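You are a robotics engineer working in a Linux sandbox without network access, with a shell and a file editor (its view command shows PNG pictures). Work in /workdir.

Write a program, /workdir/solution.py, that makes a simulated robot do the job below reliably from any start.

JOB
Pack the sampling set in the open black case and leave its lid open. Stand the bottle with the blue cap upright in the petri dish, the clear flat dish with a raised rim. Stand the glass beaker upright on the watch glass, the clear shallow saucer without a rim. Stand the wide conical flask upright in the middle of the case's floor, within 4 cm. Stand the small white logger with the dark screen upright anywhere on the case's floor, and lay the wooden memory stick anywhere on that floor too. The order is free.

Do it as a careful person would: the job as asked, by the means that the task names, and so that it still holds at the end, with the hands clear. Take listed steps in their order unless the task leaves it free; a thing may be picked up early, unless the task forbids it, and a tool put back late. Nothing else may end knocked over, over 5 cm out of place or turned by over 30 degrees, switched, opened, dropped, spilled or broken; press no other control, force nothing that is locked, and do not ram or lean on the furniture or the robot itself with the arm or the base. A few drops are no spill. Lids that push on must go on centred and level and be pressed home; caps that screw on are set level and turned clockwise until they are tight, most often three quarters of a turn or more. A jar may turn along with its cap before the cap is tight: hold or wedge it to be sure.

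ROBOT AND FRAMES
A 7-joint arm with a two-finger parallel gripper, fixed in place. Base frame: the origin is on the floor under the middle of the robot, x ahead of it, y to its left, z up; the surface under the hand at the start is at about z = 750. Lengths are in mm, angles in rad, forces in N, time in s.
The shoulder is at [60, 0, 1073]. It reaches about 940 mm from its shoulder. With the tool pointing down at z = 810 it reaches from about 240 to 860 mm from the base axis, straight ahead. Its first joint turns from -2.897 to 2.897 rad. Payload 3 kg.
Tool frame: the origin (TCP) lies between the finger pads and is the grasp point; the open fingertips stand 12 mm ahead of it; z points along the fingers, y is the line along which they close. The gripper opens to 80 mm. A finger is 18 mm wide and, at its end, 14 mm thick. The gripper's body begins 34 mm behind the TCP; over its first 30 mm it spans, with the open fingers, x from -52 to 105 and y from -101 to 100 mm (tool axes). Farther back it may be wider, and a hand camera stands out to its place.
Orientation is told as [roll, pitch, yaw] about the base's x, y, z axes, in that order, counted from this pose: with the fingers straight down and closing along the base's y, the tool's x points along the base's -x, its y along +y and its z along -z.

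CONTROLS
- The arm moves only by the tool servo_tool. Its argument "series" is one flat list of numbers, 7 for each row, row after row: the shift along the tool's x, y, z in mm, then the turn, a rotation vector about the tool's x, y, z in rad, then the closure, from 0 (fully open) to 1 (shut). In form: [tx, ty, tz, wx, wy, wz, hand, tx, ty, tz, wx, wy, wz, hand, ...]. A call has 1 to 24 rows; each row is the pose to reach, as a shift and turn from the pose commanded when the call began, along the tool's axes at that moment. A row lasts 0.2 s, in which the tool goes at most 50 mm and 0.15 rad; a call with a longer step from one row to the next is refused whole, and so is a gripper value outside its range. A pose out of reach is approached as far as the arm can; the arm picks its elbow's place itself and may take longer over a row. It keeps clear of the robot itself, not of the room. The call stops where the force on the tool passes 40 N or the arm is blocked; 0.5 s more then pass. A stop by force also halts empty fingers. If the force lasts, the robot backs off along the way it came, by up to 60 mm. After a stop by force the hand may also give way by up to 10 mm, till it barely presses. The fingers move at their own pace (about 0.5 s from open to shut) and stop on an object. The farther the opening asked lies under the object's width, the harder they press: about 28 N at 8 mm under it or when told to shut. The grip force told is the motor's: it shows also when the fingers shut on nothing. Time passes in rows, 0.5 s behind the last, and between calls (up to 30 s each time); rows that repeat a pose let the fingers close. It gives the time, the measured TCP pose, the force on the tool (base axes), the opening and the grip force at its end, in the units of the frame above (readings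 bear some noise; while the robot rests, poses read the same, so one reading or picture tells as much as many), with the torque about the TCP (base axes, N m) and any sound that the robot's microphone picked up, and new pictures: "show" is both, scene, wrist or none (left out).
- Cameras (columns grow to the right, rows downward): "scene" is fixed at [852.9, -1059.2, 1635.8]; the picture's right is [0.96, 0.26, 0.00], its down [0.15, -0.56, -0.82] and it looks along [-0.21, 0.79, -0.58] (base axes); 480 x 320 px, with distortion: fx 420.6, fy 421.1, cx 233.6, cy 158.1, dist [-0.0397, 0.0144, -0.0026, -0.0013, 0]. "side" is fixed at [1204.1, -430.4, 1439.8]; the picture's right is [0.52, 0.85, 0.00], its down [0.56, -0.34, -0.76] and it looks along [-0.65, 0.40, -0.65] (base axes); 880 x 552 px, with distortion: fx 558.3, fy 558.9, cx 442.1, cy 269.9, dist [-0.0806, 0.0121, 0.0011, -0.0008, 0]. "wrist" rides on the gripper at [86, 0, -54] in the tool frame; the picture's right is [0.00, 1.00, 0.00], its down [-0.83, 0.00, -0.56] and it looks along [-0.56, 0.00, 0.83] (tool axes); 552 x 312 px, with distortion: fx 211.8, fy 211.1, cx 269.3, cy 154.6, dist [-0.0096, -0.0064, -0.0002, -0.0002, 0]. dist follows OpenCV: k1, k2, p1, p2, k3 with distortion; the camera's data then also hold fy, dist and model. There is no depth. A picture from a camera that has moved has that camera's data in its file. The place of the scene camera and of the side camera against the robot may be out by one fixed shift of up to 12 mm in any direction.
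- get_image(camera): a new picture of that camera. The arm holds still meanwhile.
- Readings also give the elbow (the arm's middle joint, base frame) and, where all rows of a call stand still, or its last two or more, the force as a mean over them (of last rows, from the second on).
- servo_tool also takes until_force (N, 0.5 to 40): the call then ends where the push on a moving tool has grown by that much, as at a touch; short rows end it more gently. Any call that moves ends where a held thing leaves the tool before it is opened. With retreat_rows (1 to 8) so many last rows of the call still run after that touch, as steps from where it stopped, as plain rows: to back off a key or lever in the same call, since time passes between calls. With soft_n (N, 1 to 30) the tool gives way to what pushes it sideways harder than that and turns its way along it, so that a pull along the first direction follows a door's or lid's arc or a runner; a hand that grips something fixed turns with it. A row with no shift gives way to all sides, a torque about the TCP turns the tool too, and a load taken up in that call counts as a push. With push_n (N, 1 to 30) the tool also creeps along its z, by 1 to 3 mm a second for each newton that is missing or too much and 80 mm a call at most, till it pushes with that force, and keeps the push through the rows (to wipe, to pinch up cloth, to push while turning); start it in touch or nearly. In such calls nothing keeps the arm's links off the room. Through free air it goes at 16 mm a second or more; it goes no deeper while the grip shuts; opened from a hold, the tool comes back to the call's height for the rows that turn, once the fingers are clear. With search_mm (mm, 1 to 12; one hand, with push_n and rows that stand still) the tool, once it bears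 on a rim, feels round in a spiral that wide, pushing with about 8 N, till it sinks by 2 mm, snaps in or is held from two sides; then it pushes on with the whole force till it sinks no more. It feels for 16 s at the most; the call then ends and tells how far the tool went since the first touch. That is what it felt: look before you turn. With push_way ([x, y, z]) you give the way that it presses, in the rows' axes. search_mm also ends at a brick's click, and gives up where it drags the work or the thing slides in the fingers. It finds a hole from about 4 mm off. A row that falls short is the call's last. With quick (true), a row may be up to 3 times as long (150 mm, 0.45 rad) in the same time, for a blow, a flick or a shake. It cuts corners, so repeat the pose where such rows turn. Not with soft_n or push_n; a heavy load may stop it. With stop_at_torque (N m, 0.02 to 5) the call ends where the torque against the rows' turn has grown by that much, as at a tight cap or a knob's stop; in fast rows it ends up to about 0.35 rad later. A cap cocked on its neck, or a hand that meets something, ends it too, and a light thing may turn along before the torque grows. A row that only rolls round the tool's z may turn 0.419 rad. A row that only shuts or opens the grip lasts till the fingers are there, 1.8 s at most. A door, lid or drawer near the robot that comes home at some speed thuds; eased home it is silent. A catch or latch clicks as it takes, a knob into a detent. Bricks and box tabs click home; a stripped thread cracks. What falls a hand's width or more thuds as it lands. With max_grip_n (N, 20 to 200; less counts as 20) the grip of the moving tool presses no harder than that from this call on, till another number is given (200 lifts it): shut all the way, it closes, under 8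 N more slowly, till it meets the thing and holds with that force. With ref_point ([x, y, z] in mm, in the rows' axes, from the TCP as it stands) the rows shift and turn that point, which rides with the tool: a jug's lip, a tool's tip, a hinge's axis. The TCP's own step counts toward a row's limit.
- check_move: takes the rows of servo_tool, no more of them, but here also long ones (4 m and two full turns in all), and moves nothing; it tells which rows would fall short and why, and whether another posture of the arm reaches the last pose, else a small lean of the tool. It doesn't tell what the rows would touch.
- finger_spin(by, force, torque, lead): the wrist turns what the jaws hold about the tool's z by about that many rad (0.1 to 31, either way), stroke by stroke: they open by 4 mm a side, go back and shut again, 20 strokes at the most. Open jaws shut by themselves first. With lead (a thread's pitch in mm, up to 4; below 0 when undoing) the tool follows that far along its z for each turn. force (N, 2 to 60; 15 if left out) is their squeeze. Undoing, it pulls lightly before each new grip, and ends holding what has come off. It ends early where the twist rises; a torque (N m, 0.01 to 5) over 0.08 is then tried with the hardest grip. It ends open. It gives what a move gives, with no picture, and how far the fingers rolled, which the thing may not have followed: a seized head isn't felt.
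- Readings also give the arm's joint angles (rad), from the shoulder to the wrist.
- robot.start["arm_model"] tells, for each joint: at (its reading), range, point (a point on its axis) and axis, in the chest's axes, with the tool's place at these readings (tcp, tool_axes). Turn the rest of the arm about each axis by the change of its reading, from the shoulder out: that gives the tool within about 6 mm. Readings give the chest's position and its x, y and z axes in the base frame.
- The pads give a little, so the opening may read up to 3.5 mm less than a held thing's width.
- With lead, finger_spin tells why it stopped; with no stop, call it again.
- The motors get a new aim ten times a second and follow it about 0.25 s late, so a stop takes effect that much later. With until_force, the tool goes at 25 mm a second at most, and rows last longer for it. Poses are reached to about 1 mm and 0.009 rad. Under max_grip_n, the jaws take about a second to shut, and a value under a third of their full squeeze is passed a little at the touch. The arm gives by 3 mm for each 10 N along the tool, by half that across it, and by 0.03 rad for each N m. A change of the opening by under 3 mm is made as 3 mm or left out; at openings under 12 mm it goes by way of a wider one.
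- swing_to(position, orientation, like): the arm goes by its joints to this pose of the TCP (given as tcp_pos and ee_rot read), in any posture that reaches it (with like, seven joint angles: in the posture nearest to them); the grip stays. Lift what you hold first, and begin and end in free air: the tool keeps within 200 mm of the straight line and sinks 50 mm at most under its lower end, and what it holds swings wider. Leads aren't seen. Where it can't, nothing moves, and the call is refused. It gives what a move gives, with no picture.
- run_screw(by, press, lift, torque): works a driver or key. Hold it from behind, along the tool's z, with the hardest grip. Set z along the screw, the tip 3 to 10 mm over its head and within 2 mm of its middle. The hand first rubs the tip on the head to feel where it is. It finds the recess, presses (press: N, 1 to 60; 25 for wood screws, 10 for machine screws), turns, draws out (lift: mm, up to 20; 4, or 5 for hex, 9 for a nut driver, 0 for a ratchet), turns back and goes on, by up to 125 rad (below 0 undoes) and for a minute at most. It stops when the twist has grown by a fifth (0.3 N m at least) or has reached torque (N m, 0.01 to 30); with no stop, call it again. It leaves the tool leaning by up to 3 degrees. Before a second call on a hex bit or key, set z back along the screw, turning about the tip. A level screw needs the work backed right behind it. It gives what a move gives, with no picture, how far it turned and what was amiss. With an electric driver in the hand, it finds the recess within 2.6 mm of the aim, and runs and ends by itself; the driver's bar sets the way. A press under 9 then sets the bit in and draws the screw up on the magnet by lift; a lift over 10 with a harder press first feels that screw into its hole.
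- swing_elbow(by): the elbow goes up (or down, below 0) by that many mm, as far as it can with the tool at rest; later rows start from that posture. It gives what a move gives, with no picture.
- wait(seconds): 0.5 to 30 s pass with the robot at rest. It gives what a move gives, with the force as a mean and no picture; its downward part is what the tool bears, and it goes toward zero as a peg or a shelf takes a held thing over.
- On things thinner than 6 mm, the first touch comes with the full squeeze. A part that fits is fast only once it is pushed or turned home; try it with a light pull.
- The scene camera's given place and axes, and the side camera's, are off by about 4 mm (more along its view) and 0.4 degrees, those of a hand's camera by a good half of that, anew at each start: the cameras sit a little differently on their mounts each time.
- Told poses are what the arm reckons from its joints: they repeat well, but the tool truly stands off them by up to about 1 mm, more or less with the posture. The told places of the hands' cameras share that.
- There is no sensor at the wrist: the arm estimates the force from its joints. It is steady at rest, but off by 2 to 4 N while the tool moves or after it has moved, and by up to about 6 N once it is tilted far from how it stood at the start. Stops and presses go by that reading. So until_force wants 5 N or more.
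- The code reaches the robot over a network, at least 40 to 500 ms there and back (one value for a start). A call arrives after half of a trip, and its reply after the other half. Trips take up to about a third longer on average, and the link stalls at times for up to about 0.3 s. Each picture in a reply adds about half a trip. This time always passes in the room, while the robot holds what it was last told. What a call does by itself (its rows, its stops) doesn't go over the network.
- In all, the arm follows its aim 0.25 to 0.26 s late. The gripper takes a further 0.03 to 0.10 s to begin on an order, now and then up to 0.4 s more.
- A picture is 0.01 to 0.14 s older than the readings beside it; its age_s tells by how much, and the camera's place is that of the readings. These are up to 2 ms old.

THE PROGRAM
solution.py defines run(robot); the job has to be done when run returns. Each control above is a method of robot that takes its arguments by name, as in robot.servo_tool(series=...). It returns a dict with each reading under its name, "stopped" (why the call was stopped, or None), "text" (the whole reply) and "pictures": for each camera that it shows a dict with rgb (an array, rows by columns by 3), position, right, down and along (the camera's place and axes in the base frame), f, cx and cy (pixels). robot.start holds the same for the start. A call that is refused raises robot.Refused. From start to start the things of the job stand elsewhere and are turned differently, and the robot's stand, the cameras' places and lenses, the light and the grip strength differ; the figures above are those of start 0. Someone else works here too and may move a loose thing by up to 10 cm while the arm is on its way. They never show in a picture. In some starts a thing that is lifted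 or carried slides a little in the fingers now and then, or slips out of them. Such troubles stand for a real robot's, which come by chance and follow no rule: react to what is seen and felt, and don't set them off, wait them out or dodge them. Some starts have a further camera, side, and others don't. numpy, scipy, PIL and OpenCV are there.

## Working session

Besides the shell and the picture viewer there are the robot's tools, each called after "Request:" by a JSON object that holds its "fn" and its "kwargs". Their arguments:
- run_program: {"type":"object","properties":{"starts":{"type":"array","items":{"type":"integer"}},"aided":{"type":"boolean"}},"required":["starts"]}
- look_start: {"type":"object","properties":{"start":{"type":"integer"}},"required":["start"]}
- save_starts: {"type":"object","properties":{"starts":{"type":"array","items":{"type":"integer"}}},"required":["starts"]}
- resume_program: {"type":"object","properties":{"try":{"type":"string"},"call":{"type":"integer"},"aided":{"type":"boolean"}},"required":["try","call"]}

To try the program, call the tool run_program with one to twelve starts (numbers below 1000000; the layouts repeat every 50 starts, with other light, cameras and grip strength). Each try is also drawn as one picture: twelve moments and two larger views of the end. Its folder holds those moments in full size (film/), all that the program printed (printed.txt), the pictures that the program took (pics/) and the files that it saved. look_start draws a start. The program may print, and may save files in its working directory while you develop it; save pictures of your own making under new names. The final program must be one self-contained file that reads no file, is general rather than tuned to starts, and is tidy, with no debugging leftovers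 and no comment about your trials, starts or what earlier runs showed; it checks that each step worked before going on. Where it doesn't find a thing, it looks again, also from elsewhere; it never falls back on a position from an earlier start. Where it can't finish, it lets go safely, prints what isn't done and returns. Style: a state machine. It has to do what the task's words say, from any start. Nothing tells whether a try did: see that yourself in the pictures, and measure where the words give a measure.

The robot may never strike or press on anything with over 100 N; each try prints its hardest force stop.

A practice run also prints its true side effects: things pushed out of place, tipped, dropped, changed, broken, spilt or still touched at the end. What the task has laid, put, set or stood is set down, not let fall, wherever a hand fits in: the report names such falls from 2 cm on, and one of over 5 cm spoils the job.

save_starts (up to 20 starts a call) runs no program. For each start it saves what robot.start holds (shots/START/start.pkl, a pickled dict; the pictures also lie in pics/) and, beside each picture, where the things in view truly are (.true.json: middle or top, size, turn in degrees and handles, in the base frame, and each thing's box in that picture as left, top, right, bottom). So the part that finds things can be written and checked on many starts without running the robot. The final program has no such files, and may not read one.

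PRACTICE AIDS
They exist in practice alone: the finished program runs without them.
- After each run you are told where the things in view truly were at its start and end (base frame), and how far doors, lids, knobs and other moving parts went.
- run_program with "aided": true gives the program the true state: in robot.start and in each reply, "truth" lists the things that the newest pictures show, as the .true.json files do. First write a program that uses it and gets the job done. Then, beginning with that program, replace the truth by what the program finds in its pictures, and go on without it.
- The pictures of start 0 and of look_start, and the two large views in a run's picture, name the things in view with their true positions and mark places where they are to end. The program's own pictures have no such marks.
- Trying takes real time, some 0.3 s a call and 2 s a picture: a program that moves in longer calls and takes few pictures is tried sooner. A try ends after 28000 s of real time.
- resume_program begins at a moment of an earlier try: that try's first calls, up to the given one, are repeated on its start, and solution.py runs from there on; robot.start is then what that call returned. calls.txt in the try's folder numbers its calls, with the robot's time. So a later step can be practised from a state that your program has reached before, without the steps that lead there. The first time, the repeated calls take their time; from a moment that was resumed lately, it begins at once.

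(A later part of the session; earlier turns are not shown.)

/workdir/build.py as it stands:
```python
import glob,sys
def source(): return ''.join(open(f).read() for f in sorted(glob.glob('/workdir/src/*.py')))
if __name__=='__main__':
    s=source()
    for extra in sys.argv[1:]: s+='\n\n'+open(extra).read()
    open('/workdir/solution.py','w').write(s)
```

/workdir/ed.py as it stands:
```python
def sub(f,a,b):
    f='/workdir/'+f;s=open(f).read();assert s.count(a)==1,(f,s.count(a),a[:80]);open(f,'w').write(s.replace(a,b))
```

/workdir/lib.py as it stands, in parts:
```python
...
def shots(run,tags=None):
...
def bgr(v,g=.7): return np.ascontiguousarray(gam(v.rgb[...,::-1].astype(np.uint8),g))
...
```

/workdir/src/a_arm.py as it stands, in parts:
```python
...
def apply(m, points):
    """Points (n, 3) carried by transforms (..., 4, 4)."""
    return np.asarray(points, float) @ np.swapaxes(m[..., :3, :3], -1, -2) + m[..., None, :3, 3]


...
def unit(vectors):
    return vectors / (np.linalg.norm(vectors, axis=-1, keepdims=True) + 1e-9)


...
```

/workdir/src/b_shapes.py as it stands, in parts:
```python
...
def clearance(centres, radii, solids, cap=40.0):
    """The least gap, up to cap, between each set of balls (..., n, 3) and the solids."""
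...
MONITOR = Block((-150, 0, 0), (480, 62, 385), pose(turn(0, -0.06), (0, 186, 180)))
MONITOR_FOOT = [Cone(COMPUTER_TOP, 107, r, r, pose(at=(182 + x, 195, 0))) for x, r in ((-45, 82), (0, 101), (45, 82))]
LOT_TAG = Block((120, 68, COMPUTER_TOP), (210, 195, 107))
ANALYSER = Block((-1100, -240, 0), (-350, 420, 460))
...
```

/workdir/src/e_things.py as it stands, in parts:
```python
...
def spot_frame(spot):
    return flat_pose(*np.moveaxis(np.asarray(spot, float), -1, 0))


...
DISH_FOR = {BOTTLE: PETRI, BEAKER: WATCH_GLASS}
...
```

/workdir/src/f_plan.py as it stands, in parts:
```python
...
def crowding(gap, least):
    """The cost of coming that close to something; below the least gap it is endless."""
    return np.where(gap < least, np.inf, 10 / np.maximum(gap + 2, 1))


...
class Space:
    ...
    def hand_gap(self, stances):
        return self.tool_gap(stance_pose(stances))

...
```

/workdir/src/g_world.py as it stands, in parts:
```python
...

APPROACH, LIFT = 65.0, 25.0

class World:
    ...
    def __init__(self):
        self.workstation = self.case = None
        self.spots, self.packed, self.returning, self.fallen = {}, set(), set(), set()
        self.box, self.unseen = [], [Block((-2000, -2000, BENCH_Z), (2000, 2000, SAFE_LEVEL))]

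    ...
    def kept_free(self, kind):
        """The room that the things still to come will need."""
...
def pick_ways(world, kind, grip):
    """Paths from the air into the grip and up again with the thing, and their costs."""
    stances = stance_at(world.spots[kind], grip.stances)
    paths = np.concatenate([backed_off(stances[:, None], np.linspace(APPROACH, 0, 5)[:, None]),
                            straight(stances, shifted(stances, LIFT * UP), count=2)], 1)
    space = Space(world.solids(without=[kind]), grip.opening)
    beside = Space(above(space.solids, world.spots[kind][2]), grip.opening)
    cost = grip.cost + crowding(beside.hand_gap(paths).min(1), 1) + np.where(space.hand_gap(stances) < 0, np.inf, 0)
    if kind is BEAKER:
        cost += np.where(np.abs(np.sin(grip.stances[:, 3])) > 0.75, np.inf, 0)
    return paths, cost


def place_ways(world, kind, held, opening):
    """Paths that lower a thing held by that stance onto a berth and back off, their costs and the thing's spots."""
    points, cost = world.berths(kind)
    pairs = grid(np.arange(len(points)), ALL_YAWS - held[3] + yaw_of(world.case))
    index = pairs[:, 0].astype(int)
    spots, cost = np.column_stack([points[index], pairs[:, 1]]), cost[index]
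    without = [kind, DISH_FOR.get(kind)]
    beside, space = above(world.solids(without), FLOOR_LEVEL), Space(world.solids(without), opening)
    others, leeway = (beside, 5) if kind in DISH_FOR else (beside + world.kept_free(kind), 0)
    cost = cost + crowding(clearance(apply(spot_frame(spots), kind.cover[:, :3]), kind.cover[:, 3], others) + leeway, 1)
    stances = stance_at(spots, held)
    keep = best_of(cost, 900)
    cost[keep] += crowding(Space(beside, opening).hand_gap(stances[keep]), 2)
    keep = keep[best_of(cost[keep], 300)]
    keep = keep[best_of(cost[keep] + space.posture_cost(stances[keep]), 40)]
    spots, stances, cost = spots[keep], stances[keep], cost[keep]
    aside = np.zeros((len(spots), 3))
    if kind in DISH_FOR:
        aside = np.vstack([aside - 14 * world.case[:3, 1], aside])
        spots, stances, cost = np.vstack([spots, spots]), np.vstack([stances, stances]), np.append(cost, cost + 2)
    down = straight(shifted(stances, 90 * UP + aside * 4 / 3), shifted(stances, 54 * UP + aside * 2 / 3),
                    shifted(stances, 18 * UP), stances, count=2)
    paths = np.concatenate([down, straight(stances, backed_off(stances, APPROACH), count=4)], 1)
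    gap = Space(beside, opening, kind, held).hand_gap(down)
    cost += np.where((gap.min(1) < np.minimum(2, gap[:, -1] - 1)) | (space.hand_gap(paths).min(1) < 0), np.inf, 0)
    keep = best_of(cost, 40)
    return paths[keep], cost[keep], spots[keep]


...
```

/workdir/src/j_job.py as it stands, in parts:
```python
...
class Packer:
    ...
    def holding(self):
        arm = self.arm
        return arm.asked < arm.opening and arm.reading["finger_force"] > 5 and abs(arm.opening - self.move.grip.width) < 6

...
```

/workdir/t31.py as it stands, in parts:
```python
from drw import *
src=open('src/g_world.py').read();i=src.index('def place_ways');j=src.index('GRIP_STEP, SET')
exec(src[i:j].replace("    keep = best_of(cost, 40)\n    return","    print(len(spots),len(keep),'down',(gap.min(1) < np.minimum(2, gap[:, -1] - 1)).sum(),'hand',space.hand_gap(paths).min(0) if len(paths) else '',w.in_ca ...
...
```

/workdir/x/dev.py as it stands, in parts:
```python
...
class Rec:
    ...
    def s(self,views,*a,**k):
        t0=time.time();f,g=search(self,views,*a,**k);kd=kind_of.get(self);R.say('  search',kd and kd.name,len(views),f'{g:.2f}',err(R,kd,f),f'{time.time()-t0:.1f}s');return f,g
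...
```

```bash
cd /workdir && cat src/d_looks.py src/d_more.py; cat x/dev.py; cat lib.py; cat sm.sh; cat dbg.py; cat t47.py
```

```text
# ---------------------------------------------------------------- how the things look

def body(corners, count=48):
    return lambda frame, eye: outline(apply(frame, corners), eye, count)


def hoop(radius, z, count=48):
    return lambda frame, eye: ring_edges(frame, radius, z, count)


def front(corners, count=32):
    """The outline of a face that shows only from the frame's -y."""
    def edges(frame, eye):
        facing = unit(frame[:3, 3] - eye) @ frame[:3, 1] > 0.25
        return outline(apply(frame, corners), eye, count) if facing else np.zeros((3, 0, 3))
    return edges


def patch_clue(layer, low, high, z, radius):
    """Where a patch of that radius, z over the ground, is high in one of the view's layers."""
    def clue(view, chart, ground, solids):
        flat, seen = chart.lay(view, np.clip((getattr(view, layer) - low) / (high - low), 0, 1), ground + z, solids)
        sigma = radius / 2 / chart.cell
        return blur(flat, sigma) - 0.6 * blur(flat, 3 * sigma), seen
    return clue


def ring_clue(radius, z, contrast, scale):
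    """Where a ring of that radius, z over the ground, stands out by some contrast across it."""
    def clue(view, chart, ground, solids):
        fine = chart.cell * view.focal[0] / max(view.eye[2] - np.median(ground) - z, 60)
        flat, seen = chart.lay(view, blur(view.tone, 0.45 * fine + 0.1), ground + z, solids)
        seen = cv2.erode(seen, np.ones((5, 5)))
        bands = [chart.shifts(flat, ring(radius + step, 0, 32)) for step in (-4, 0, 4)]
        masks = chart.shifts(seen, ring(radius, 0, 32))
        total = sum(np.clip(contrast(*band) / scale, 0, 1) * mask for *band, mask in zip(*bands, masks))
        return blur(total / (sum(masks) + 4), 0.7), sum(masks) / 32
    return clue


class Looks:
    """Clues to where a thing may be, the turns worth trying, the least fit, and its parts: edges, layer and response."""

    def __init__(self, clues, turns, least, *parts):
        self.clues, self.least, self.parts = clues, least, parts
        self.yaws = np.arange(turns) * 2 * np.pi / turns
        self.freedom = LEVEL if turns > 1 else SLIDE

    def matcher(self, solids=()):
        return lambda view, frame, reach: [
            Match(view, shape(frame, view.eye), getattr(view, layer), response, reach, solids)
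            for shape, layer, response in self.parts]

    def refit(self, frame, views, solids=(), reaches=(5, 3)):
        return fit(frame, views, self.matcher(solids), self.freedom, reaches)

    def search(self, views, chart, ground, allowed, solids=(), count=9):
        """The frame on the ground's allowed cells that fits the views best, and how well."""
        clues = [clue(view, chart, ground, solids) for clue in self.clues for view in views]
        score = sum(value * seen for value, seen in clues) / (sum(seen for _, seen in clues) + 0.5)
        solids = [s for s in solids if any(s.hides(v.eye, chart.points(ground + 9)[::8, ::8]).any() for v in views)]
        fits = [self.refit(flat_pose(*chart.xy[at], ground[at], yaw), views, solids, (5, 3) if len(self.yaws) == 1 else (9, 6))
                for at, _ in chart.peaks(score * allowed, count, 18) for yaw in self.yaws]
        fits = [self.refit(frame, views, solids) for _, frame in distinct([f[::-1] for f in fits], 3, 0.1, 3)]
        return max(fits, key=lambda f: f[1])


def lathe(*rings):
    return np.vstack([ring(radius, z) for radius, z in rings])


def upright_slab(half_x, half_z, radius, z, *ys):
    return rounded(half_x, half_z, radius, *ys)[:, [0, 2, 1]] + z * UP


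def spout_yaw(frame, views):
    """The way in which the beaker's rim bulges."""
    score, steps = np.zeros(72), np.arange(72)
    for view in views:
        circles = np.array([apply(frame, ring(radius, 94, 72)) for radius in np.arange(28, 45, 0.5)])
        tone = view.read(blur(view.tone, 0.6), view.project(circles))
        lines = ridge(tone[:-12], tone[6:-6], tone[12:]).clip(0) * view.sees(circles[16])
        rim = median_filter(lines[:11].argmax(0), 15, mode="wrap")
        for k, bulge in ((-2, 3), (-1, 6), (0, 8), (1, 6), (2, 3)):
            score += np.roll((lines[rim + bulge, steps] - lines[rim, steps]) / (lines.max(0) + 0.05), k)
    return yaw_of(frame) + np.radians(5 * np.argmax(score))


def lighter_inside(inner, middle, outer):
    return np.maximum(inner, middle) - outer


def unlike_inside(inner, middle, outer):
    return np.abs(inner - outer)


BOTTLE_LOOKS = Looks([patch_clue("blue", 0.15, 0.35, 135, 22)], 1, 0.55,
                     (body(lathe((23.3, 116), (23.3, 141.3))), "blue", step_down(0.2)),
                     (body(lathe((34, 1), (35, 6), (35, 96)), 24), "tone", any_step(0.06)))
BEAKER_LOOKS = Looks([ring_clue(34.5, 94, ridge, 0.07)], 1, 0.55, (hoop(34.1, 93.3), "tone", line(0.08)),
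                     (body(lathe((33.5, 0.5), (35.3, 88)), 24), "tone", any_step(0.06)))
FLASK_LOOKS = Looks([ring_clue(16.2, 143, ridge, 0.06), ring_clue(41.5, 3, unlike_inside, 0.05)], 1, 0.55,
                    (hoop(16.2, 143, 32), "tone", line(0.06)),
                    (body(lathe((41.5, 0), (41.2, 8.5), (19, 100)), 32), "tone", any_step(0.05)))
LOGGER_LOOKS = Looks([patch_clue("tone", 0.55, 0.8, 74, 14)], 12, 0.55,
                     (body(upright_slab(34, 37.3, 12, 38, -13.5, 13.5)), "tone", step_down(0.15)),
                     (front(upright_slab(30, 34, 9.5, 38, -14)), "tone", step_up(0.2)))
STICK_LOOKS = Looks([patch_clue("wood", 0.15, 0.35, 8, 12)], 12, 0.5,
                    (body(rounded(11, 26.3, 3, 1.5, 9.5) - (0, 6.3, 0), 40), "wood", step_down(0.2)),
                    (body(grid([-6, 6], [20, 32], [3, 7]), 10), "tone", step_down(0.15)))
WHITE_STICK_LOOKS = Looks([patch_clue("tone", 0.55, 0.8, 7, 10)], 12, 0.62,
                          (body(rounded(9.5, 16.5, 3, 1.5, 7) - (0, 6, 0), 36), "tone", step_down(0.2)),
                          (body(grid([-6, 6], [10.5, 22.5], [2, 6]), 10), "tone", step_down(0.15)))
PETRI_LOOKS = Looks([ring_clue(44, 10, lighter_inside, 0.03)], 1, 0.35,
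                    (body(lathe((44.3, 1.5), (44, 14))), "tone", step_down(0.03)), (hoop(43.5, 13), "tone", line(0.03)))
WATCH_GLASS_LOOKS = Looks([ring_clue(38.5, 11, lighter_inside, 0.03)], 1, 0.4, (hoop(40, 11.2), "tone", step_down(0.03)))


# ---------------------------------------------------------------- a black box that may stand in or by the case

BOX_LID = Block((-76, -43.5, -14), (76, 43.5, 14))
BOX_BODY = Block((-72.5, -40, -23), (72.5, 40, 23))
BODY_IN_LID = pose(at=(0, 0, -15))
BOX_LEAST = 0.58
TUMBLE = (20, 20, 20, 0.15, 0.15, 0.15)
LEVELS = np.arange(44, 141, 6.0)
CASE_EDGES = [rounded(144, 124.5, 12.5, 39), rounded(139, 119, 9, 39), rounded(138, 118, 9, 4), rounded(144, 124.5, 12.5, 8)]


def flat_slopes(view, chart, case):
    """The picture's slopes at each level and cell, scaled to 1 at a clear edge, and where they count."""
    unexplained = np.ones_like(view.free)
    for corners in CASE_EDGES:
        pixels = view.project(outline(apply(case, corners), view.eye, 100)[0])
        for a, b in zip(pixels, np.roll(pixels, 1, 0)):
            if min(a[0], b[0]) > -5000:
                cv2.line(unexplained, tuple(int(v) for v in a.round()), tuple(int(v) for v in b.round()), 0, 3)
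    layers = np.dstack([blur(view.shade, 1.0), unexplained])
    laid = [chart.lay(view, layers, BENCH_Z + z, [LID.placed(case)]) for z in LEVELS]
    seen = np.array([cv2.erode(mask, np.ones((3, 3))) * flat[..., 1] for flat, mask in laid])
    dy, dx = np.gradient(np.array([flat[..., 0] for flat, _ in laid]), axis=(1, 2))
    size = np.hypot(dx, dy) + 1e-6
    rise = (chart.xy - view.eye[:2]) / (view.eye[2] - BENCH_Z - LEVELS)[:, None, None, None]
    strength = np.clip(size / 0.04 - 0.25, 0, 1)
    strength *= np.clip(3 - 3 * np.array([blur(layer, 3.5) for layer in strength]), 0, 1) * seen
    return dx / size, dy / size, ((dx * rise[..., 0] + dy * rise[..., 1]) / size).astype(np.float32), strength, seen


def box_guesses(views, case):
    """Poses of the box's lid whose top edges the views support, with the box lying flat or on its long side."""
    chart, pad = Chart(case[:2, 3], 330, 3.5), np.array([30, 30, 4])
    slopes = [flat_slopes(view, chart, case) for view in views]
    sights = np.maximum(sum(s[4] for s in slopes) + 0.3, 2)

    def votes(way):
        way = way.astype(np.float32)
        total = sum(strength * np.maximum(1 - 7 * (x * way[0] + y * way[1] + z * way[2]) ** 2, 0)
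                    for x, y, z, strength, _ in slopes)
        return np.pad((total / sights) ** 1.5, pad[::-1, None])

    def mean_along(volume, ends, count, level):
        steps = np.round(segment(*ends, count) / (chart.cell, chart.cell, 6)).astype(int) + pad
        return sum(volume[z + level, y:y + chart.shape[0], x:x + chart.shape[1]] for x, y, z in steps) / count

    found, near_case = [], CASE_BODY.placed(case).distance(chart.points(BENCH_Z)) < 120
    for heading in np.radians(np.arange(0, 180, 5)):
        across = votes(turn(2, heading)[:, 1])
        for pitch in np.radians([-14, 0, 14]):
            rot = turn(2, heading) @ turn(1, pitch)
            along = votes(rot[:, 0])
            for half, height, rolls in ((43.5, 49, [0]), (14, 87, [QUARTER, -QUARTER])):
                foot = LEVELS - height * np.cos(pitch) - 76 * abs(np.sin(pitch))
                for level in np.flatnonzero((np.abs(foot - 7) < 9) | ((np.abs(foot - 40) < 6) & (pitch == 0))):
                    score = sum(mean_along(along, grid([-66, 66], [s * half], [0]) @ rot.T, 6, level)
                                + 0.6 * mean_along(across, grid([75 * s], [6 - half, half - 6], [0]) @ rot.T, 3, level)
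                                for s in (1, -1))
                    found += [(value, pose(rot, (*chart.xy[at], BENCH_Z + LEVELS[level])) @ pose(turn(0, roll), (0, 0, half - 57.5)))
                              for at, value in chart.peaks(score * near_case) for roll in rolls]
    return distinct(found, 10, 0.15, 30)


def block_matcher(block, solids):
    return lambda view, frame, reach: [
        Match(view, block_edges(block.placed(frame), view.eye), view.shade, any_step(0.12), reach, solids)]


def fit_box(lid, views, solids):
    """The box's lid and body as blocks fitted to the views, and how well they agree."""
    base = lid @ BODY_IN_LID
    for reaches in ((8, 5), (4, 3)):
        lid, top = fit(lid, views, block_matcher(BOX_LID, solids + [BOX_BODY.placed(base)]), TUMBLE, reaches)
        base, low = fit(lid @ BODY_IN_LID, views, block_matcher(BOX_BODY, solids + [BOX_LID.placed(lid)]),
                        (1, 1, 1, 0.01, 0.01, 0.01), reaches)
    return [BOX_LID.placed(lid), BOX_BODY.placed(base)], 0.75 * top + 0.25 * low


def find_box(views, case):
    """The box's blocks, or none if it isn't about the case, and how well the best guess agrees with the views."""
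    solids = placed(CASE_WALLS + [LID], case)
    blocks, agreed = max((fit_box(lid, views, solids) for _, lid in box_guesses(views, case)), key=lambda f: f[1])
    return (blocks if agreed > BOX_LEAST else []), agreed
import pickle,time,traceback
NAMES={'water bottle':BOTTLE,'lab beaker':BEAKER,'conical flask':FLASK,'room logger':LOGGER,'wooden memory stick':STICK,'petri dish':PETRI,'watch glass':WATCH_GLASS,'white memory stick':WHITE_STICK}
TN={v:k for k,v in NAMES.items()}
class Rec:
    def __init__(self,robot):
        self.r=robot;self.start=robot.start;self.Refused=robot.Refused;self.log=[('start',{},robot.start,'')];self.T={};self.tag='';self.f=open('log.txt','w');self.cur=None;self.notes=[];self.up(robot.start)
    def up(self,r):
        for t in r.get('truth',[]):
            n=t['name']+(' body' if t['name']=='tool case' and 'top' not in t else '');o=self.T.get(n);c=lambda t:np.array(t.get('centre',t.get('top')))
            if o and 'lot tag' not in n and 'cap' not in n and 'vial' not in n and 'key' not in n and (np.abs(c(o)-c(t)).max()>3 or abs(o.get('tilt',0)-t.get('tilt',0))>3) and not(n==self.cur and self.tag.split()[0] in('grasp','carry','set_down','check','try_hold','hoist','aim','shift')):
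                self.say('  MOVED',n,c(o),c(t),t.get('tilt'));(self.tag[-3:]=='box' and 'box' in n) or self.notes.append(f'moved {n} {np.linalg.norm(c(o)-c(t)):.0f} t{t.get("tilt")} @{self.tag}')
            self.T[n]=t
    def say(self,*a): print(*a,file=self.f,flush=True)
    def __getattr__(self,n):
        def call(**k):
            try: r=getattr(self.r,n)(**k)
            except self.Refused as e: self.say('REFUSED',n,e,self.log[-1][2].get('joint angles'),np.round(k.get('like',0),3).tolist());self.notes.append('refused');raise
            self.log.append((n,k,r,self.tag))
            if 'time' in r:
                st=r['stopped'] or ''
                if st and 'as much as was asked' not in st: self.notes.append(f'stop@{self.tag}:{st[:60]}')
                self.say('   ',len(self.log)-1,n[:5],round(r['time']),r['tcp_pos'],r['force'],r['opening'],r['finger_force'],st[:100],[l[:90] for l in r['text'].split('\n') if l.split(':')[0] not in ('time','tcp_pos','ee_rot','force','wrist_torque','opening','finger_force','joint angles','elbow','chest position','chest axes','mean force',"joints allow a turn about the tool's z of") and not l.startswith('stopped') and l] or '')
            else:
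                t=[t for t in r.get('truth',[]) if t['name']==self.cur]
                self.say('   ',len(self.log)-1,'pic',*([t[0]['centre'],t[0]['foot_top_z'],t[0]['yaw'],t[0]['tilt']] if t else []))
            self.up(r)
            return r
        return call
def err(R,kind,frame):
    t=R.T.get(TN.get(kind))
    if not t: return '?'
    e=frame[:2,3]-t['centre'][:2];y=np.degrees(yaw_of(frame))-t['yaw']
    return f'e{e} z{frame[2,3]-t["foot_top_z"][0]:.0f}'+(f' y{(y+180)%360-180:.0f}' if kind in(LOGGER,STICK,WHITE_STICK) else '')
def spy(R):
    kind_of={k.looks:k for k in NAMES.values()}
    search,confirm,box,pick,fw,fc=Looks.search,Scout.confirm,find_box,plan_picking,find_workstation,find_case
    def s(self,views,*a,**k):
        t0=time.time();f,g=search(self,views,*a,**k);kd=kind_of.get(self);R.say('  search',kd and kd.name,len(views),f'{g:.2f}',err(R,kd,f),f'{time.time()-t0:.1f}s');return f,g
    def c(self,kind,view,*a):
        known=spot_frame(self.world.spots[kind]);f,g=kind.looks.refit(known,[view],self.world.blinds());ok=confirm(self,kind,view,*a)
        R.say('  confirm',kind.name,ok,f'{g:.2f} shift {np.linalg.norm((f-known)[:3,3]):.1f}','single',err(R,kind,f),'now',err(R,kind,spot_frame(self.world.spots[kind])),f'spout {(np.degrees(self.world.spots[kind][3])-R.T.get(TN[kind],{}).get("yaw",0))%360-180:.0f}' if kind is BEAKER else '');return ok
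    fs=Scout.find_spout
    def sp(self):
        r=fs(self);e=(np.degrees(self.world.spots[BEAKER][3])-R.T[TN[BEAKER]]['yaw'])%360-180;R.say('  spout',r,round(e))
        if r and abs(e)>20: R.notes.append(f'spout{e:.0f}')
        return r
    Scout.find_spout=sp
    sh,sl,fe=Scout.shows,slide_in_hand,Scout.finds_elsewhere
    def shows(self,kind,view,least,leeway):
        ok=sh(self,kind,view,least,leeway)
        if least<0.2:
            known=spot_frame(self.world.spots[kind]);f,g=kind.looks.refit(known,[view],self.world.blinds());R.say('  shows',kind.name,ok,f'{g:.2f} shift {np.linalg.norm((f-known)[:3,3]):.1f}')
        return ok
    def slide(kind,frame,tool,view):
        r=sl(kind,frame,tool,view);t=R.T[TN[kind]];true=np.array([*t['centre'][:2],t['foot_top_z'][0]])-frame[:3,3];R.say('  slide',r,'true',true,t['tilt'])
        if r.any() or np.linalg.norm(true)>5: R.notes.append(f'slide@{R.tag} {r} true{true}')
        return r
    def elsewhere(self,dish,*a):
        r=fe(self,dish,*a)
        if r: R.notes.append(f'elsewhere {dish.name} @{R.tag} {err(R,dish,spot_frame(self.world.spots[dish]))}')
        return r
    Scout.shows,Scout.finds_elsewhere=shows,elsewhere;globals().update(slide_in_hand=slide)
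    def b(*a):
        r=box(*a);R.say('  box',f'{r[1]:.2f}',r[0] and r[0][0].frame[:3,3],[(t['centre'],t['yaw'],t['tilt']) for n,t in R.T.items() if 'box' in n]);return r
    def p(w,k,*a):
        t0=time.time();r=pick(w,k,*a);R.say('  plan',k.name,r and f'w{r[0].width} tilt{np.degrees(r[1][4]):.0f} n{len(r[2])}',f'{time.time()-t0:.0f}s')
        if not r and 'noplan '+k.name[:6] not in R.notes: R.notes.append('noplan '+k.name[:6])
        return r
    def w(*a): r=fw(*a);R.say('  ws',r[0][:2,3],f'{np.degrees(yaw_of(r[0])):.1f} {r[1]:.2f}');return r
    def cs(*a): r=fc(*a);R.say('  case',r[0][:2,3],f'{np.degrees(yaw_of(r[0])):.1f} {r[1]:.2f}',R.T.get('tool case'));return r
    Looks.search,Scout.confirm=s,c;globals().update(find_box=b,plan_picking=p,find_workstation=w,find_case=cs)
def verdict(R):
    T=R.T;out=[]
    try:
        t=T['tool case'];c=t.get('centre',t.get('top'));C=flat_pose(c[0],c[1],750,np.radians(t['yaw']))
        for k in PACKING_ORDER:
            t=T[TN[k]];p=apply(inverse(C),[t['centre']])[0];z=t['foot_top_z'][0]
            d=np.linalg.norm(np.array(t['centre'][:2])-T[TN[DISH_FOR[k]]]['centre'][:2]) if k in DISH_FOR else np.hypot(*p[:2])
            ok=(t['tilt']<5 or k is STICK) and (d<9 if k in DISH_FOR else abs(z-754)<2 and (d<40 if k is FLASK else abs(p[0])<130 and abs(p[1])<110))
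            out.append(f'{k.name[:3]}'+(f'{d:.0f}' if k not in(STICK,LOGGER) else '')+('' if ok else f'!BAD(z{z:.0f},t{t["tilt"]})'))
    except KeyError as e: out.append(f'no truth {e}')
    return ' '.join(out)
def run(robot):
    np.set_printoptions(suppress=True,precision=1,linewidth=250)
    R=Rec(robot);spy(R);t0=time.time();states=[];worlds=[]
    try:
        P=Packer(R);state=P.survey
        while state:
            R.cur=TN.get(P.kind);R.tag=state.__name__+' '+(P.kind.name.split()[-1] if P.kind else '');R.say(R.tag)
            w=P.world;worlds.append(dict(tag=R.tag,n=len(R.log),ws=w.workstation,case=w.case,spots={k.name:v for k,v in w.spots.items()},packed=[k.name for k in w.packed],box=[(b.half,b.frame) for b in w.box],joints=P.arm.joints,opening=P.arm.opening,held=P.move and P.move.held,path=P.path))
            if state.__name__ not in('survey','inspect_case','choose','examine','approach','grasp','try_hold','hoist','aim','carry','set_down','check','review','finish'): R.notes.append(R.tag)
            state=state()
    except Exception: R.say(traceback.format_exc());R.notes.append('CRASH '+traceback.format_exc().split('\n')[-2])
    finally:
        pickle.dump(R.log,open('log.pkl','wb'));pickle.dump(worlds,open('worlds.pkl','wb'))
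        R.say('SUMMARY',verdict(R),f'{time.time()-t0:.0f}s calls{len(R.log)}','; '.join(R.notes))
import build,time,sys,os
from util import *
exec(compile(build.source(),'all','exec'))
np.set_printoptions(suppress=True,linewidth=200,precision=2)
def sviews(s,cams=('scene','side','wrist')):
    d=start(s);return [View(d['pictures'][c],np.array(d['joint angles']),d['opening'],told_frame(d['pictures'][c]) if c=='wrist' else None) for c in cams]
def wrap(a): return (a+np.pi)%(2*np.pi)-np.pi
def truecase(s):
    c,a=casepose(truth(s));return flat_pose(c[0],c[1],750,a)
def rtool(r): return pose(Rotation.from_euler("xyz", r["ee_rot"]).as_matrix() @ TOOL_DOWN, r["tcp_pos"])
def shots(run,tags=None):
    "pictures of a recorded run: dicts with view, tag, truth, tool, opening, n"
    log=pickle.load(open(f'/workdir/runs/{run}/log.pkl','rb'));out=[];last=None;r=log[0][2];T={}
    M=camera_mount(r['pictures']['wrist'],np.array(r['joint angles']),rtool(r),r['opening'])
    for n,(name,args,r,tag) in enumerate(log):
        if 'time' in r: last=r
        T={**T,**{t['name']:t for t in r.get('truth',[])}}
        for c,p in (r.get('pictures') or {}).items():
            if tags and not any((tag or 'start').endswith(t) for t in tags): continue
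            v=View(p,np.array(last['joint angles']),last['opening'],rtool(last)@M if c=='wrist' else None)
            out.append(dict(view=v,cam=c,tag=tag or 'start',truth={t['name']:t for t in r.get('truth',[])},all=T,n=n,opening=last['opening'],joints=np.array(last['joint angles']),tool=rtool(last)))
    return out
def bgr(v,g=.7): return np.ascontiguousarray(gam(v.rgb[...,::-1].astype(np.uint8),g))
def runs(*pre): return [r for r in sorted(os.listdir('/workdir/runs')) if r[:3] in pre and os.path.exists(f'/workdir/runs/{r}/log.pkl')]
def tc(S):
    for sh in S:
        if 'tool case' in sh['truth']:
            t=sh['truth']['tool case'];c=t.get('centre',t.get('top'));return flat_pose(c[0],c[1],750,np.radians(t['yaw']))
def tframe(t): return flat_pose(*t['centre'][:2],t['foot_top_z'][0],np.radians(t['yaw']))
def alltruth(s):
    T={}
    for k in (s%50,s%50+50):
        if os.path.exists(f'/workdir/shots/{k}'): T={**truth(k),**T}
    return T
def truews(s,T=None):
    T={**alltruth(s),**(T or {})}
    if 'space key' in T:
        k=np.array(T['space key']['centre']);a=0 if k[1]>400 else -np.pi/4
        return flat_pose(*(k-turn(2,a)@[355-360,424-582,0])[:2],750,a)
KN={k.name:k for k in PACKING_ORDER+[WHITE_STICK,PETRI,WATCH_GLASS,BOX]}
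def lworld(run,tag=None,i=-1):
    "World as the program knew it when it entered a state"
    W=pickle.load(open(f'/workdir/runs/{run}/worlds.pkl','rb'));d=[x for x in W if tag is None or x['tag'].startswith(tag)][i];w=World()
    w.workstation,w.case,w.spots,w.packed,w.unseen=d['ws'],d['case'],{KN[k]:v for k,v in d['spots'].items()},{KN[k] for k in d['packed']},[]
    w.box=[Block(-h,h,f) for h,f in d['box']]
    if w.box: w.spots[BOX]=Footprint(w.box).spot
    return w,d
#!/bin/bash
# summary lines of a run group
for d in /workdir/runs/$1_*; do echo "$(basename $d | sed 's/_start/ /') $(grep SUMMARY $d/log.txt | cut -c9-${2:-330})"; done
from lib import *
def why(w,kind,joints,opening=80):
    space=Space(w.solids(without=[kind]),opening)
    for grip in kind.grips:
        paths,cost=pick_ways(w,kind,grip);keep=best_of(cost,24);total=cost[keep]+space.posture_cost(paths[keep,GRIP_STEP])
        o=f'w{grip.width}/{grip.opening} t{np.degrees(grip.stances[0,4]):.0f}: hand {len(keep)} post {np.isfinite(total).sum()}'
        if np.isfinite(total).any():
            keep=keep[best_of(total,14)];idx,post,c=space.entries(paths[keep],cost[keep],GRIP_STEP);o+=f' entries {len(idx)}'
            ways,pl,_=place_ways(w,kind,grip.stances[keep][0],grip.opening);o+=f' | ways {len(pl)} entries {len(space.entries(ways[:8],pl[:8],SET_STEP)[2])}'
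            if len(idx) and len(pl):
                r=Space(w.solids(),opening).route(joints,post,c);o+=f' route {bool(r)}'
                if r:
                    k=r[1];o+=f' onward {bool(plan_placing(w,kind,grip.stances[keep][idx[k]],grip,space.follow(post[k],paths[keep][idx[k],None])[0][0]))}'
        if len(keep): print(o)
if __name__=='__main__':
    w,d=lworld(sys.argv[1],sys.argv[2],int(sys.argv[4]) if len(sys.argv)>4 else -1);print({k.name:v for k,v in w.spots.items()});why(w,[k for k in PACKING_ORDER if sys.argv[3] in k.name][0],d['joints'])
from lib import *
for run in ('025_start256','014_start206'):
    w,d=lworld(run,'choose logger',0);b=Footprint(w.box);print('petri in case',w.in_case([w.spots[PETRI][:3]]),'box',w.in_case([w.spots[BOX][:3]]),np.degrees(b.pitch),crowded_berth(w)[1])
    pts,c=w.berths(BOTTLE);bes=above(w.solids([BOTTLE,PETRI]),FLOOR_LEVEL);o=[]
    for p,k in zip(pts,c):
        g=[clearance((p+BOTTLE.cover[:,:3])[None],BOTTLE.cover[:,3],[s])[0] for s in bes]
        up=min(clearance((p+BOTTLE.cover[:,:3]+z*UP)[None],BOTTLE.cover[:,3],bes)[0] for z in (9,18,36,54,72,90))
        o.append((round(min(g),1),round(up,1),int(np.argmin(g)),w.in_case([p])[0,:2].round(1).tolist(),round(k,1)))
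    for x in sorted(o)[-4:]: print(x)
    print(len(bes))
A=[]
for r in runs('025'):
    L=pickle.load(open(f'runs/{r}/log.pkl','rb'))
    for a,b in zip(L,L[1:]):
        if b[0]=='swing_to' and a[0]=='swing_to' and not b[2]['stopped']:
            A.append((np.linalg.norm(np.subtract(a[2]['tcp_pos'],b[2]['tcp_pos'])),np.abs(np.subtract(a[2]['joint angles'],b[2]['joint angles'])).max(),b[2]['time']-a[2]['time']))
A=np.array(A)
for lo,hi in ((0,.1),(.1,.2),(.2,.35),(.35,.5),(.5,.8),(.8,1.2),(1.2,2)):
    m=(A[:,1]>=lo)&(A[:,1]<hi);print(lo,hi,m.sum(),A[m].mean(0),A[m,2].min(initial=9))
```

```bash
cd /workdir && ls runs/025_start256 runs/025_start256/film | head -40; python t47.py 2>&1 | head -14; cat runs/025_start256/printed.txt | head
```

```text
runs/025_start256:
calls.txt
film
film.png
log.pkl
log.txt
pics
printed.txt
solution.py
worlds.pkl

runs/025_start256/film:
00_0s.png
01_18s.png
02_56s.png
03_73s.png
04_95s.png
05_115s.png
06_145s.png
07_176s.png
08_209s.png
09_249s.png
10_339s.png
11_385s.png
/workdir/t47.py:19: RuntimeWarning: Mean of empty slice.
  m=(A[:,1]>=lo)&(A[:,1]<hi);print(lo,hi,m.sum(),A[m].mean(0),A[m,2].min(initial=9))
numpy/_core/_methods.py:136: RuntimeWarning: invalid value encountered in divide
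  ret = um.true_divide(
petri in case [[-89.68  66.39   4.  ]] box [[-194.2    31.88   24.28]] -20.658226038602326 -0.5524526027278114
(np.float64(-3.1), np.float64(-5.9), 30, [-84.7, 63.0], np.float64(6.0))
(np.float64(-3.0), np.float64(-5.2), 30, [-85.7, 70.9], np.float64(6.0))
(np.float64(-2.6), np.float64(-4.4), 30, [-83.7, 65.7], np.float64(6.0))
(np.float64(-2.6), np.float64(-4.2), 30, [-84.1, 68.6], np.float64(6.0))
33
petri in case [[-89.99  66.32   4.  ]] box [[-196.77   33.55   20.02]] -20.589402503997107 -2.3632795978631407
(np.float64(-5.8), np.float64(-5.8), 30, [-85.0, 62.9], np.float64(6.0))
(np.float64(-5.1), np.float64(-5.1), 30, [-86.0, 70.8], np.float64(6.0))
(np.float64(-4.3), np.float64(-4.3), 30, [-84.0, 65.6], np.float64(6.0))
Not done: bottle
```

```bash
cd /workdir && cat > t48.py <<'E'
from lib import *
import cv2
o=[]
for run in ('025_start256','014_start206'):
    S=shots(run)
    ims=[bgr(s['view']) for s in S if s['tag'].startswith('inspect')][:3]
    o.append(np.hstack(ims))
    T=S[-1]['all']
    print([(n,t.get('centre'),t.get('yaw'),t.get('tilt'),t.get('size')) for n,t in T.items() if 'box' in n])
cv2.imwrite('v/a.png',np.vstack(o))
E
python t48.py; grep -n "bottle" runs/014_start206/log.txt | head -30
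```

```text
[('small black box', [785.0, 215.0, 816.0], -93.0, 88, [145.0, 80.0, 46.0]), ('black box lid', [801.0, 214.0, 818.0], -92.0, 90, [152.0, 87.0, 28.0])]
[('small black box', [786.0, 224.0, 814.0], -92.0, 88, [145.0, 80.0, 46.0]), ('black box lid', [801.0, 223.0, 816.0], -91.0, 90, [152.0, 87.0, 28.0])]
8:  search bottle 2 0.74 e[-0.4  1. ] z0 0.4s
168:  plan bottle w47 tilt-10 n2 2s
169:approach bottle
173:  confirm bottle True 0.65 shift 0.2 single e[-0.4  0.8] z0 now e[-0.4  0.8] z0 
177:  shows bottle True 0.58 shift 0.3
178:grasp bottle
182:try_hold bottle
185:carry bottle
190:aim bottle
193:set_down bottle
202:check bottle
204:  confirm bottle True 0.61 shift 4.2 single e[-1.3  0.6] z0 now e[-1.3  0.6] z0 
205:choose bottle
247:  confirm bottle True 0.64 shift 0.8 single e[-2.   0.3] z0 now e[-1.5  0.9] z0 
253:SUMMARY woo log bea1 bot4 fla6 454s calls138 moved lab beaker 49 t0 @approach beaker; moved lab beaker 16 t0 @approach beaker; relocate beaker; moved lab beaker 29 t0 @relocate beaker; moved black box lid 4 t90 @set_down bottle; moved small black box 4 t88 @set_down bottle; moved black box lid 5 t90 @set_down bottle; moved small black box 5 t88 @set_down bottle
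```

View /workdir/v/a.png

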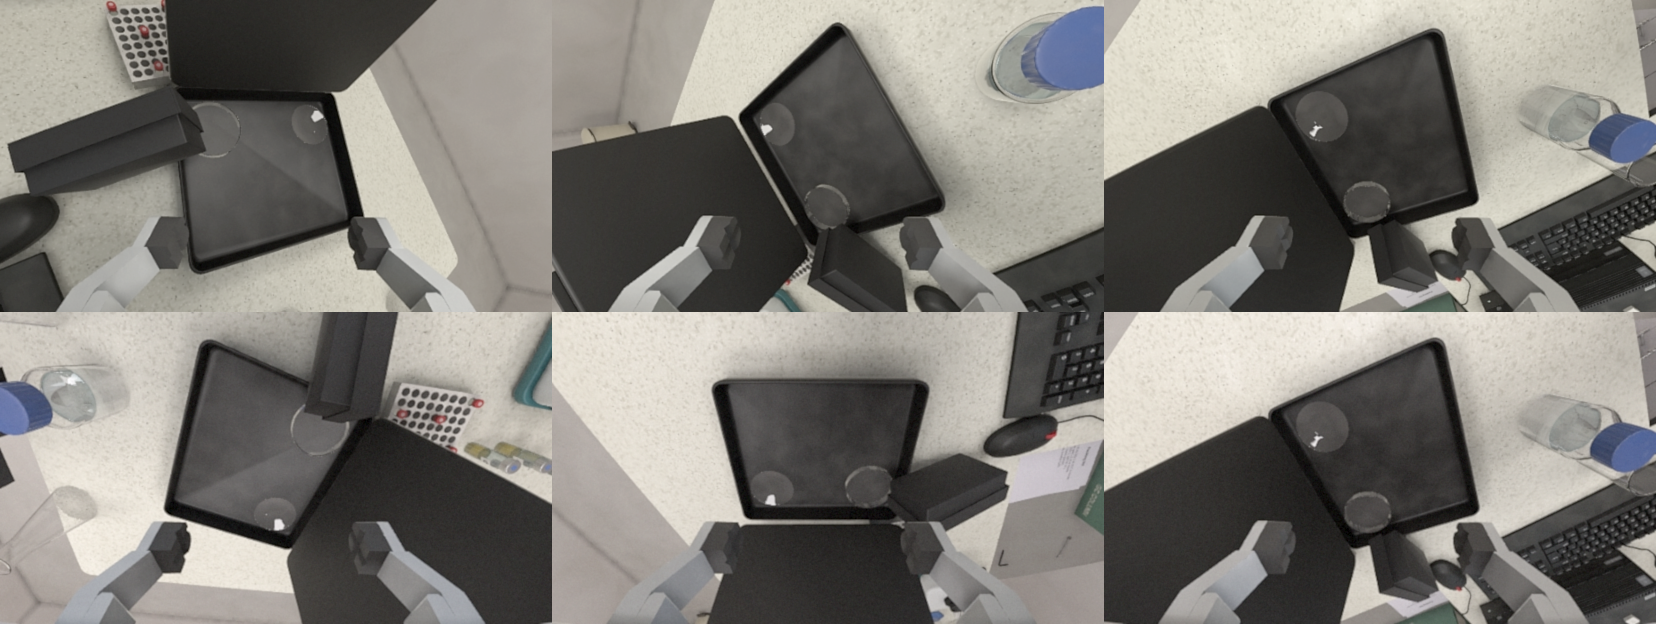

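```bash
cd /workdir && cat ed.py && cat slips.py && python slips.py 013 014 015 016 017 018 019 020 021 022 023 024 025 2>&1 | cut -c1-230 | tail -40
```

```text
def sub(f,a,b):
    f='/workdir/'+f;s=open(f).read();assert s.count(a)==1,(f,s.count(a),a[:80]);open(f,'w').write(s.replace(a,b))
import sys,re,glob
for d in sorted(x for p in sys.argv[1:] for x in glob.glob(f'runs/{p}_*')):
    try: L=open(d+'/log.txt').read().split('\n')
    except: continue
    st='';o=[];t0=0;t=0
    for l in L:
        if l and not l.startswith(' '): st=l
        m=re.match(r'    \d+ (servo|swing) (\d+) \[(.*?)\]',l)
        if m:
            t=int(m[2])
            if st.startswith('grasp'): t0=t
            if 'held thing left' in l: o.append(f'{st} +{t-t0}s z{float(m[3].split(",")[-1]):.0f}')
    if o: print(d[5:],o,[re.sub(r' \d+s calls.*','',l)[8:90] for l in L if l.startswith('SUMMARY')])
013_start117 ['carry stick +2s z948'] ['woo!BAD(z754,t180) log bea2 bot4 fla23']
013_start128 ['carry bottle +2s z987'] ['woo log bea1 bot2 fla6']
013_start222 ['carry logger +2s z1034'] ['woo log!BAD(z610,t90) bea1 bot1 fla7']
014_start216 ['carry stick +5s z1005'] ['woo log bea1 bot2 fla8']
015_start208 ['carry bottle +2s z1017'] ['woo log bea1 bot614!BAD(z-10,t90) fla1']
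015_start224 ['carry bottle +3s z991'] ['woo log bea2 bot3 fla1']
015_start230 ['carry logger +2s z1038'] ['woo log!BAD(z776,t90) bea2 bot1 fla6']
015_start232 ['carry flask +2s z1043'] ['woo log bea1 bot3 fla243!BAD(z713,t99)']
015_start234 ['carry beaker +2s z976'] ['woo log bea742!BAD(z-19,t89) bot1 fla1']
015_start305 ['grasp stick +0s z864'] ['woo!BAD(z846,t90) log bea2 bot1 fla11']
023_start242 ['hoist logger +2s z967', 'hoist beaker +2s z880'] ['woo log bea1 bot2 fla2']
024_start226 ['carry bottle +7s z1124', 'hoist flask +2s z958'] ['woo log bea1 bot125!BAD(z737,t91) fla279!BAD(z750,t0)']
025_start251 ['carry logger +5s z992'] ['woo log!BAD(z611,t90) bea3 bot1 fla0']
025_start263 ['hoist flask +2s z939'] ['woo log bea3 bot4 fla1']
```

```bash
cd /workdir && cat > p1.py <<'E'
from ed import sub
sub('src/b_shapes.py',"for x, r in ((-45, 82), (0, 101), (45, 82))]","\n                for x, r in ((-45, 82), (-28, 94), (0, 101), (28, 94), (45, 82))]")
sub('src/b_shapes.py',"195, 0))) \n","195, 0)))\n")
sub('src/j_job.py','arm.reading["finger_force"] > 5','arm.reading["finger_force"] > 2')
sub('src/g_world.py',"""    others, leeway = (beside, 5) if kind in DISH_FOR else (beside + world.kept_free(kind), 0)
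    cost = cost + crowding(clearance(apply(spot_frame(spots), kind.cover[:, :3]), kind.cover[:, 3], others) + leeway, 1)
""","""    others = beside if kind in DISH_FOR else beside + world.kept_free(kind)
    gap = clearance(apply(spot_frame(spots), kind.cover[:, :3]), kind.cover[:, 3], others)
    cost = cost + (2.5 * crowding(gap + MOST_NUDGE, 0) if kind in DISH_FOR else crowding(gap, 1))
""")
sub('src/g_world.py',"""        aside = np.vstack([aside - 14 * world.case[:3, 1], aside])
        spots, stances, cost = np.vstack([spots, spots]), np.vstack([stances, stances]), np.append(cost, cost + 2)
""","""        aside = np.vstack([aside - 14 * world.case[:3, 1], 18 * unit((world.case[:3, 3] - spots[:, :3]) * (1, 1, 0)), aside])
        spots, stances, cost = np.tile(spots, (3, 1)), np.tile(stances, (3, 1)), np.concatenate([cost, cost + 1, cost + 2])
""")
sub('src/g_world.py',"APPROACH, LIFT = 65.0, 25.0","APPROACH, LIFT, MOST_NUDGE = 65.0, 25.0, 8.0")
sub('src/g_world.py',"        self.box, self.unseen =","        self.missed = Counter()\n        self.box, self.unseen =")
sub('src/g_world.py',"""    cost = grip.cost + crowding(beside.hand_gap(paths).min(1), 1) + np.where(space.hand_gap(stances) < 0, np.inf, 0)
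""","""    cost = crowding(beside.hand_gap(paths).min(1), 1) + np.where(space.hand_gap(stances) < 0, np.inf, 0)
    cost += grip.cost + sum(1.5 * count for other, count in world.missed.items() if other is grip)
""")
E
python p1.py; grep -n "missed" src/*.py; grep -n "grasp stick" -A8 runs/025_start256/log.txt | cut -c1-200 | head -40
```

```text
src/g_world.py:14:        self.missed = Counter()
src/g_world.py:96:    cost += grip.cost + sum(1.5 * count for other, count in world.missed.items() if other is grip)
68:grasp stick
69-    40 servo 79 [648.2, 590.1, 867.6] [1.2, -1.3, 1.3] 77.5 0.1 stopped in row 7: the force on the tool changed by as much as was asked; the commanded pose now lies 
70-release stick
71-    41 servo 81 [621.5, 592.2, 925.9] [-0.9, -0.4, -1.1] 77.8 0.1  
72-relocate stick
73-    42 swing 84 [754.6, 385.1, 1061.0] [1.0, -1.0, 1.4] 77.8 0.1  
74-    43 swing 86 [551.5, 574.6, 1045.3] [-0.4, -0.9, 0.0] 77.8 0.1  
75-    44 pic [650.0, 590.0, 851.0] [846.0, 856.0] 174.0 0
76-    45 swing 89 [605.8, 528.1, 1058.4] [-0.7, -0.4, 0.0] 77.8 0.0  
--
88:grasp stick
89-    51 servo 100 [648.5, 590.1, 867.6] [-0.6, -3.3, 1.1] 77.5 0.1 stopped in row 7: the force on the tool changed by as much as was asked; the commanded pose now lies 
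90-release stick
91-    52 servo 102 [621.5, 593.1, 927.5] [0.5, -0.9, 0.1] 77.8 0.0  
92-relocate stick
93-    53 swing 105 [755.3, 384.4, 1061.5] [1.9, -1.1, 0.7] 77.8 0.0  
94-    54 swing 107 [547.9, 576.7, 1044.5] [0.3, -1.1, -0.7] 77.8 0.1  
95-    55 pic [650.0, 590.0, 851.0] [846.0, 856.0] 174.0 0
96-    56 swing 109 [606.7, 527.9, 1058.0] [-1.3, -1.1, -0.4] 77.8 0.0  
--
108:grasp stick
109-    62 servo 120 [648.5, 590.3, 867.7] [1.2, -0.5, 0.5] 77.5 0.0 stopped in row 7: the force on the tool changed by as much as was asked; the commanded pose now lies 
110-release stick
111-    63 servo 122 [621.9, 593.3, 926.5] [0.6, -0.7, -0.4] 77.8 0.1  
112-relocate stick
113-    64 swing 125 [754.9, 386.2, 1062.3] [0.5, -1.2, 0.8] 77.8 0.1  
114-    65 swing 127 [550.0, 574.2, 1045.0] [-0.6, -1.2, 0.0] 77.8 0.0  
115-    66 pic [650.0, 590.0, 851.0] [846.0, 856.0] 174.0 0
116-    67 swing 131 [606.0, 527.4, 1058.8] [-1.7, -1.2, 0.1] 77.8 0.1  
--
128:grasp stick
129-    73 servo 141 [647.3, 590.2, 867.6] [-0.3, -1.7, 0.7] 77.5 0.1 stopped in row 7: the force on the tool changed by as much as was asked; the commanded pose now lies 
130-release stick
131-    74 servo 143 [620.8, 592.8, 927.3] [-0.5, -1.6, -0.9] 77.8 0.0  
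132-relocate stick
133-    75 swing 145 [754.2, 384.2, 1062.1] [1.5, -1.2, 1.5] 77.8 0.1  
134-    76 swing 147 [547.7, 576.9, 1044.7] [-0.7, -2.5, 0.6] 77.8 0.1  
135-    77 pic [650.0, 590.0, 851.0] [846.0, 856.0] 174.0 0
136-    78 swing 150 [605.8, 528.5, 1058.3] [0.0, -1.4, 0.5] 77.8 0.1  
--
```

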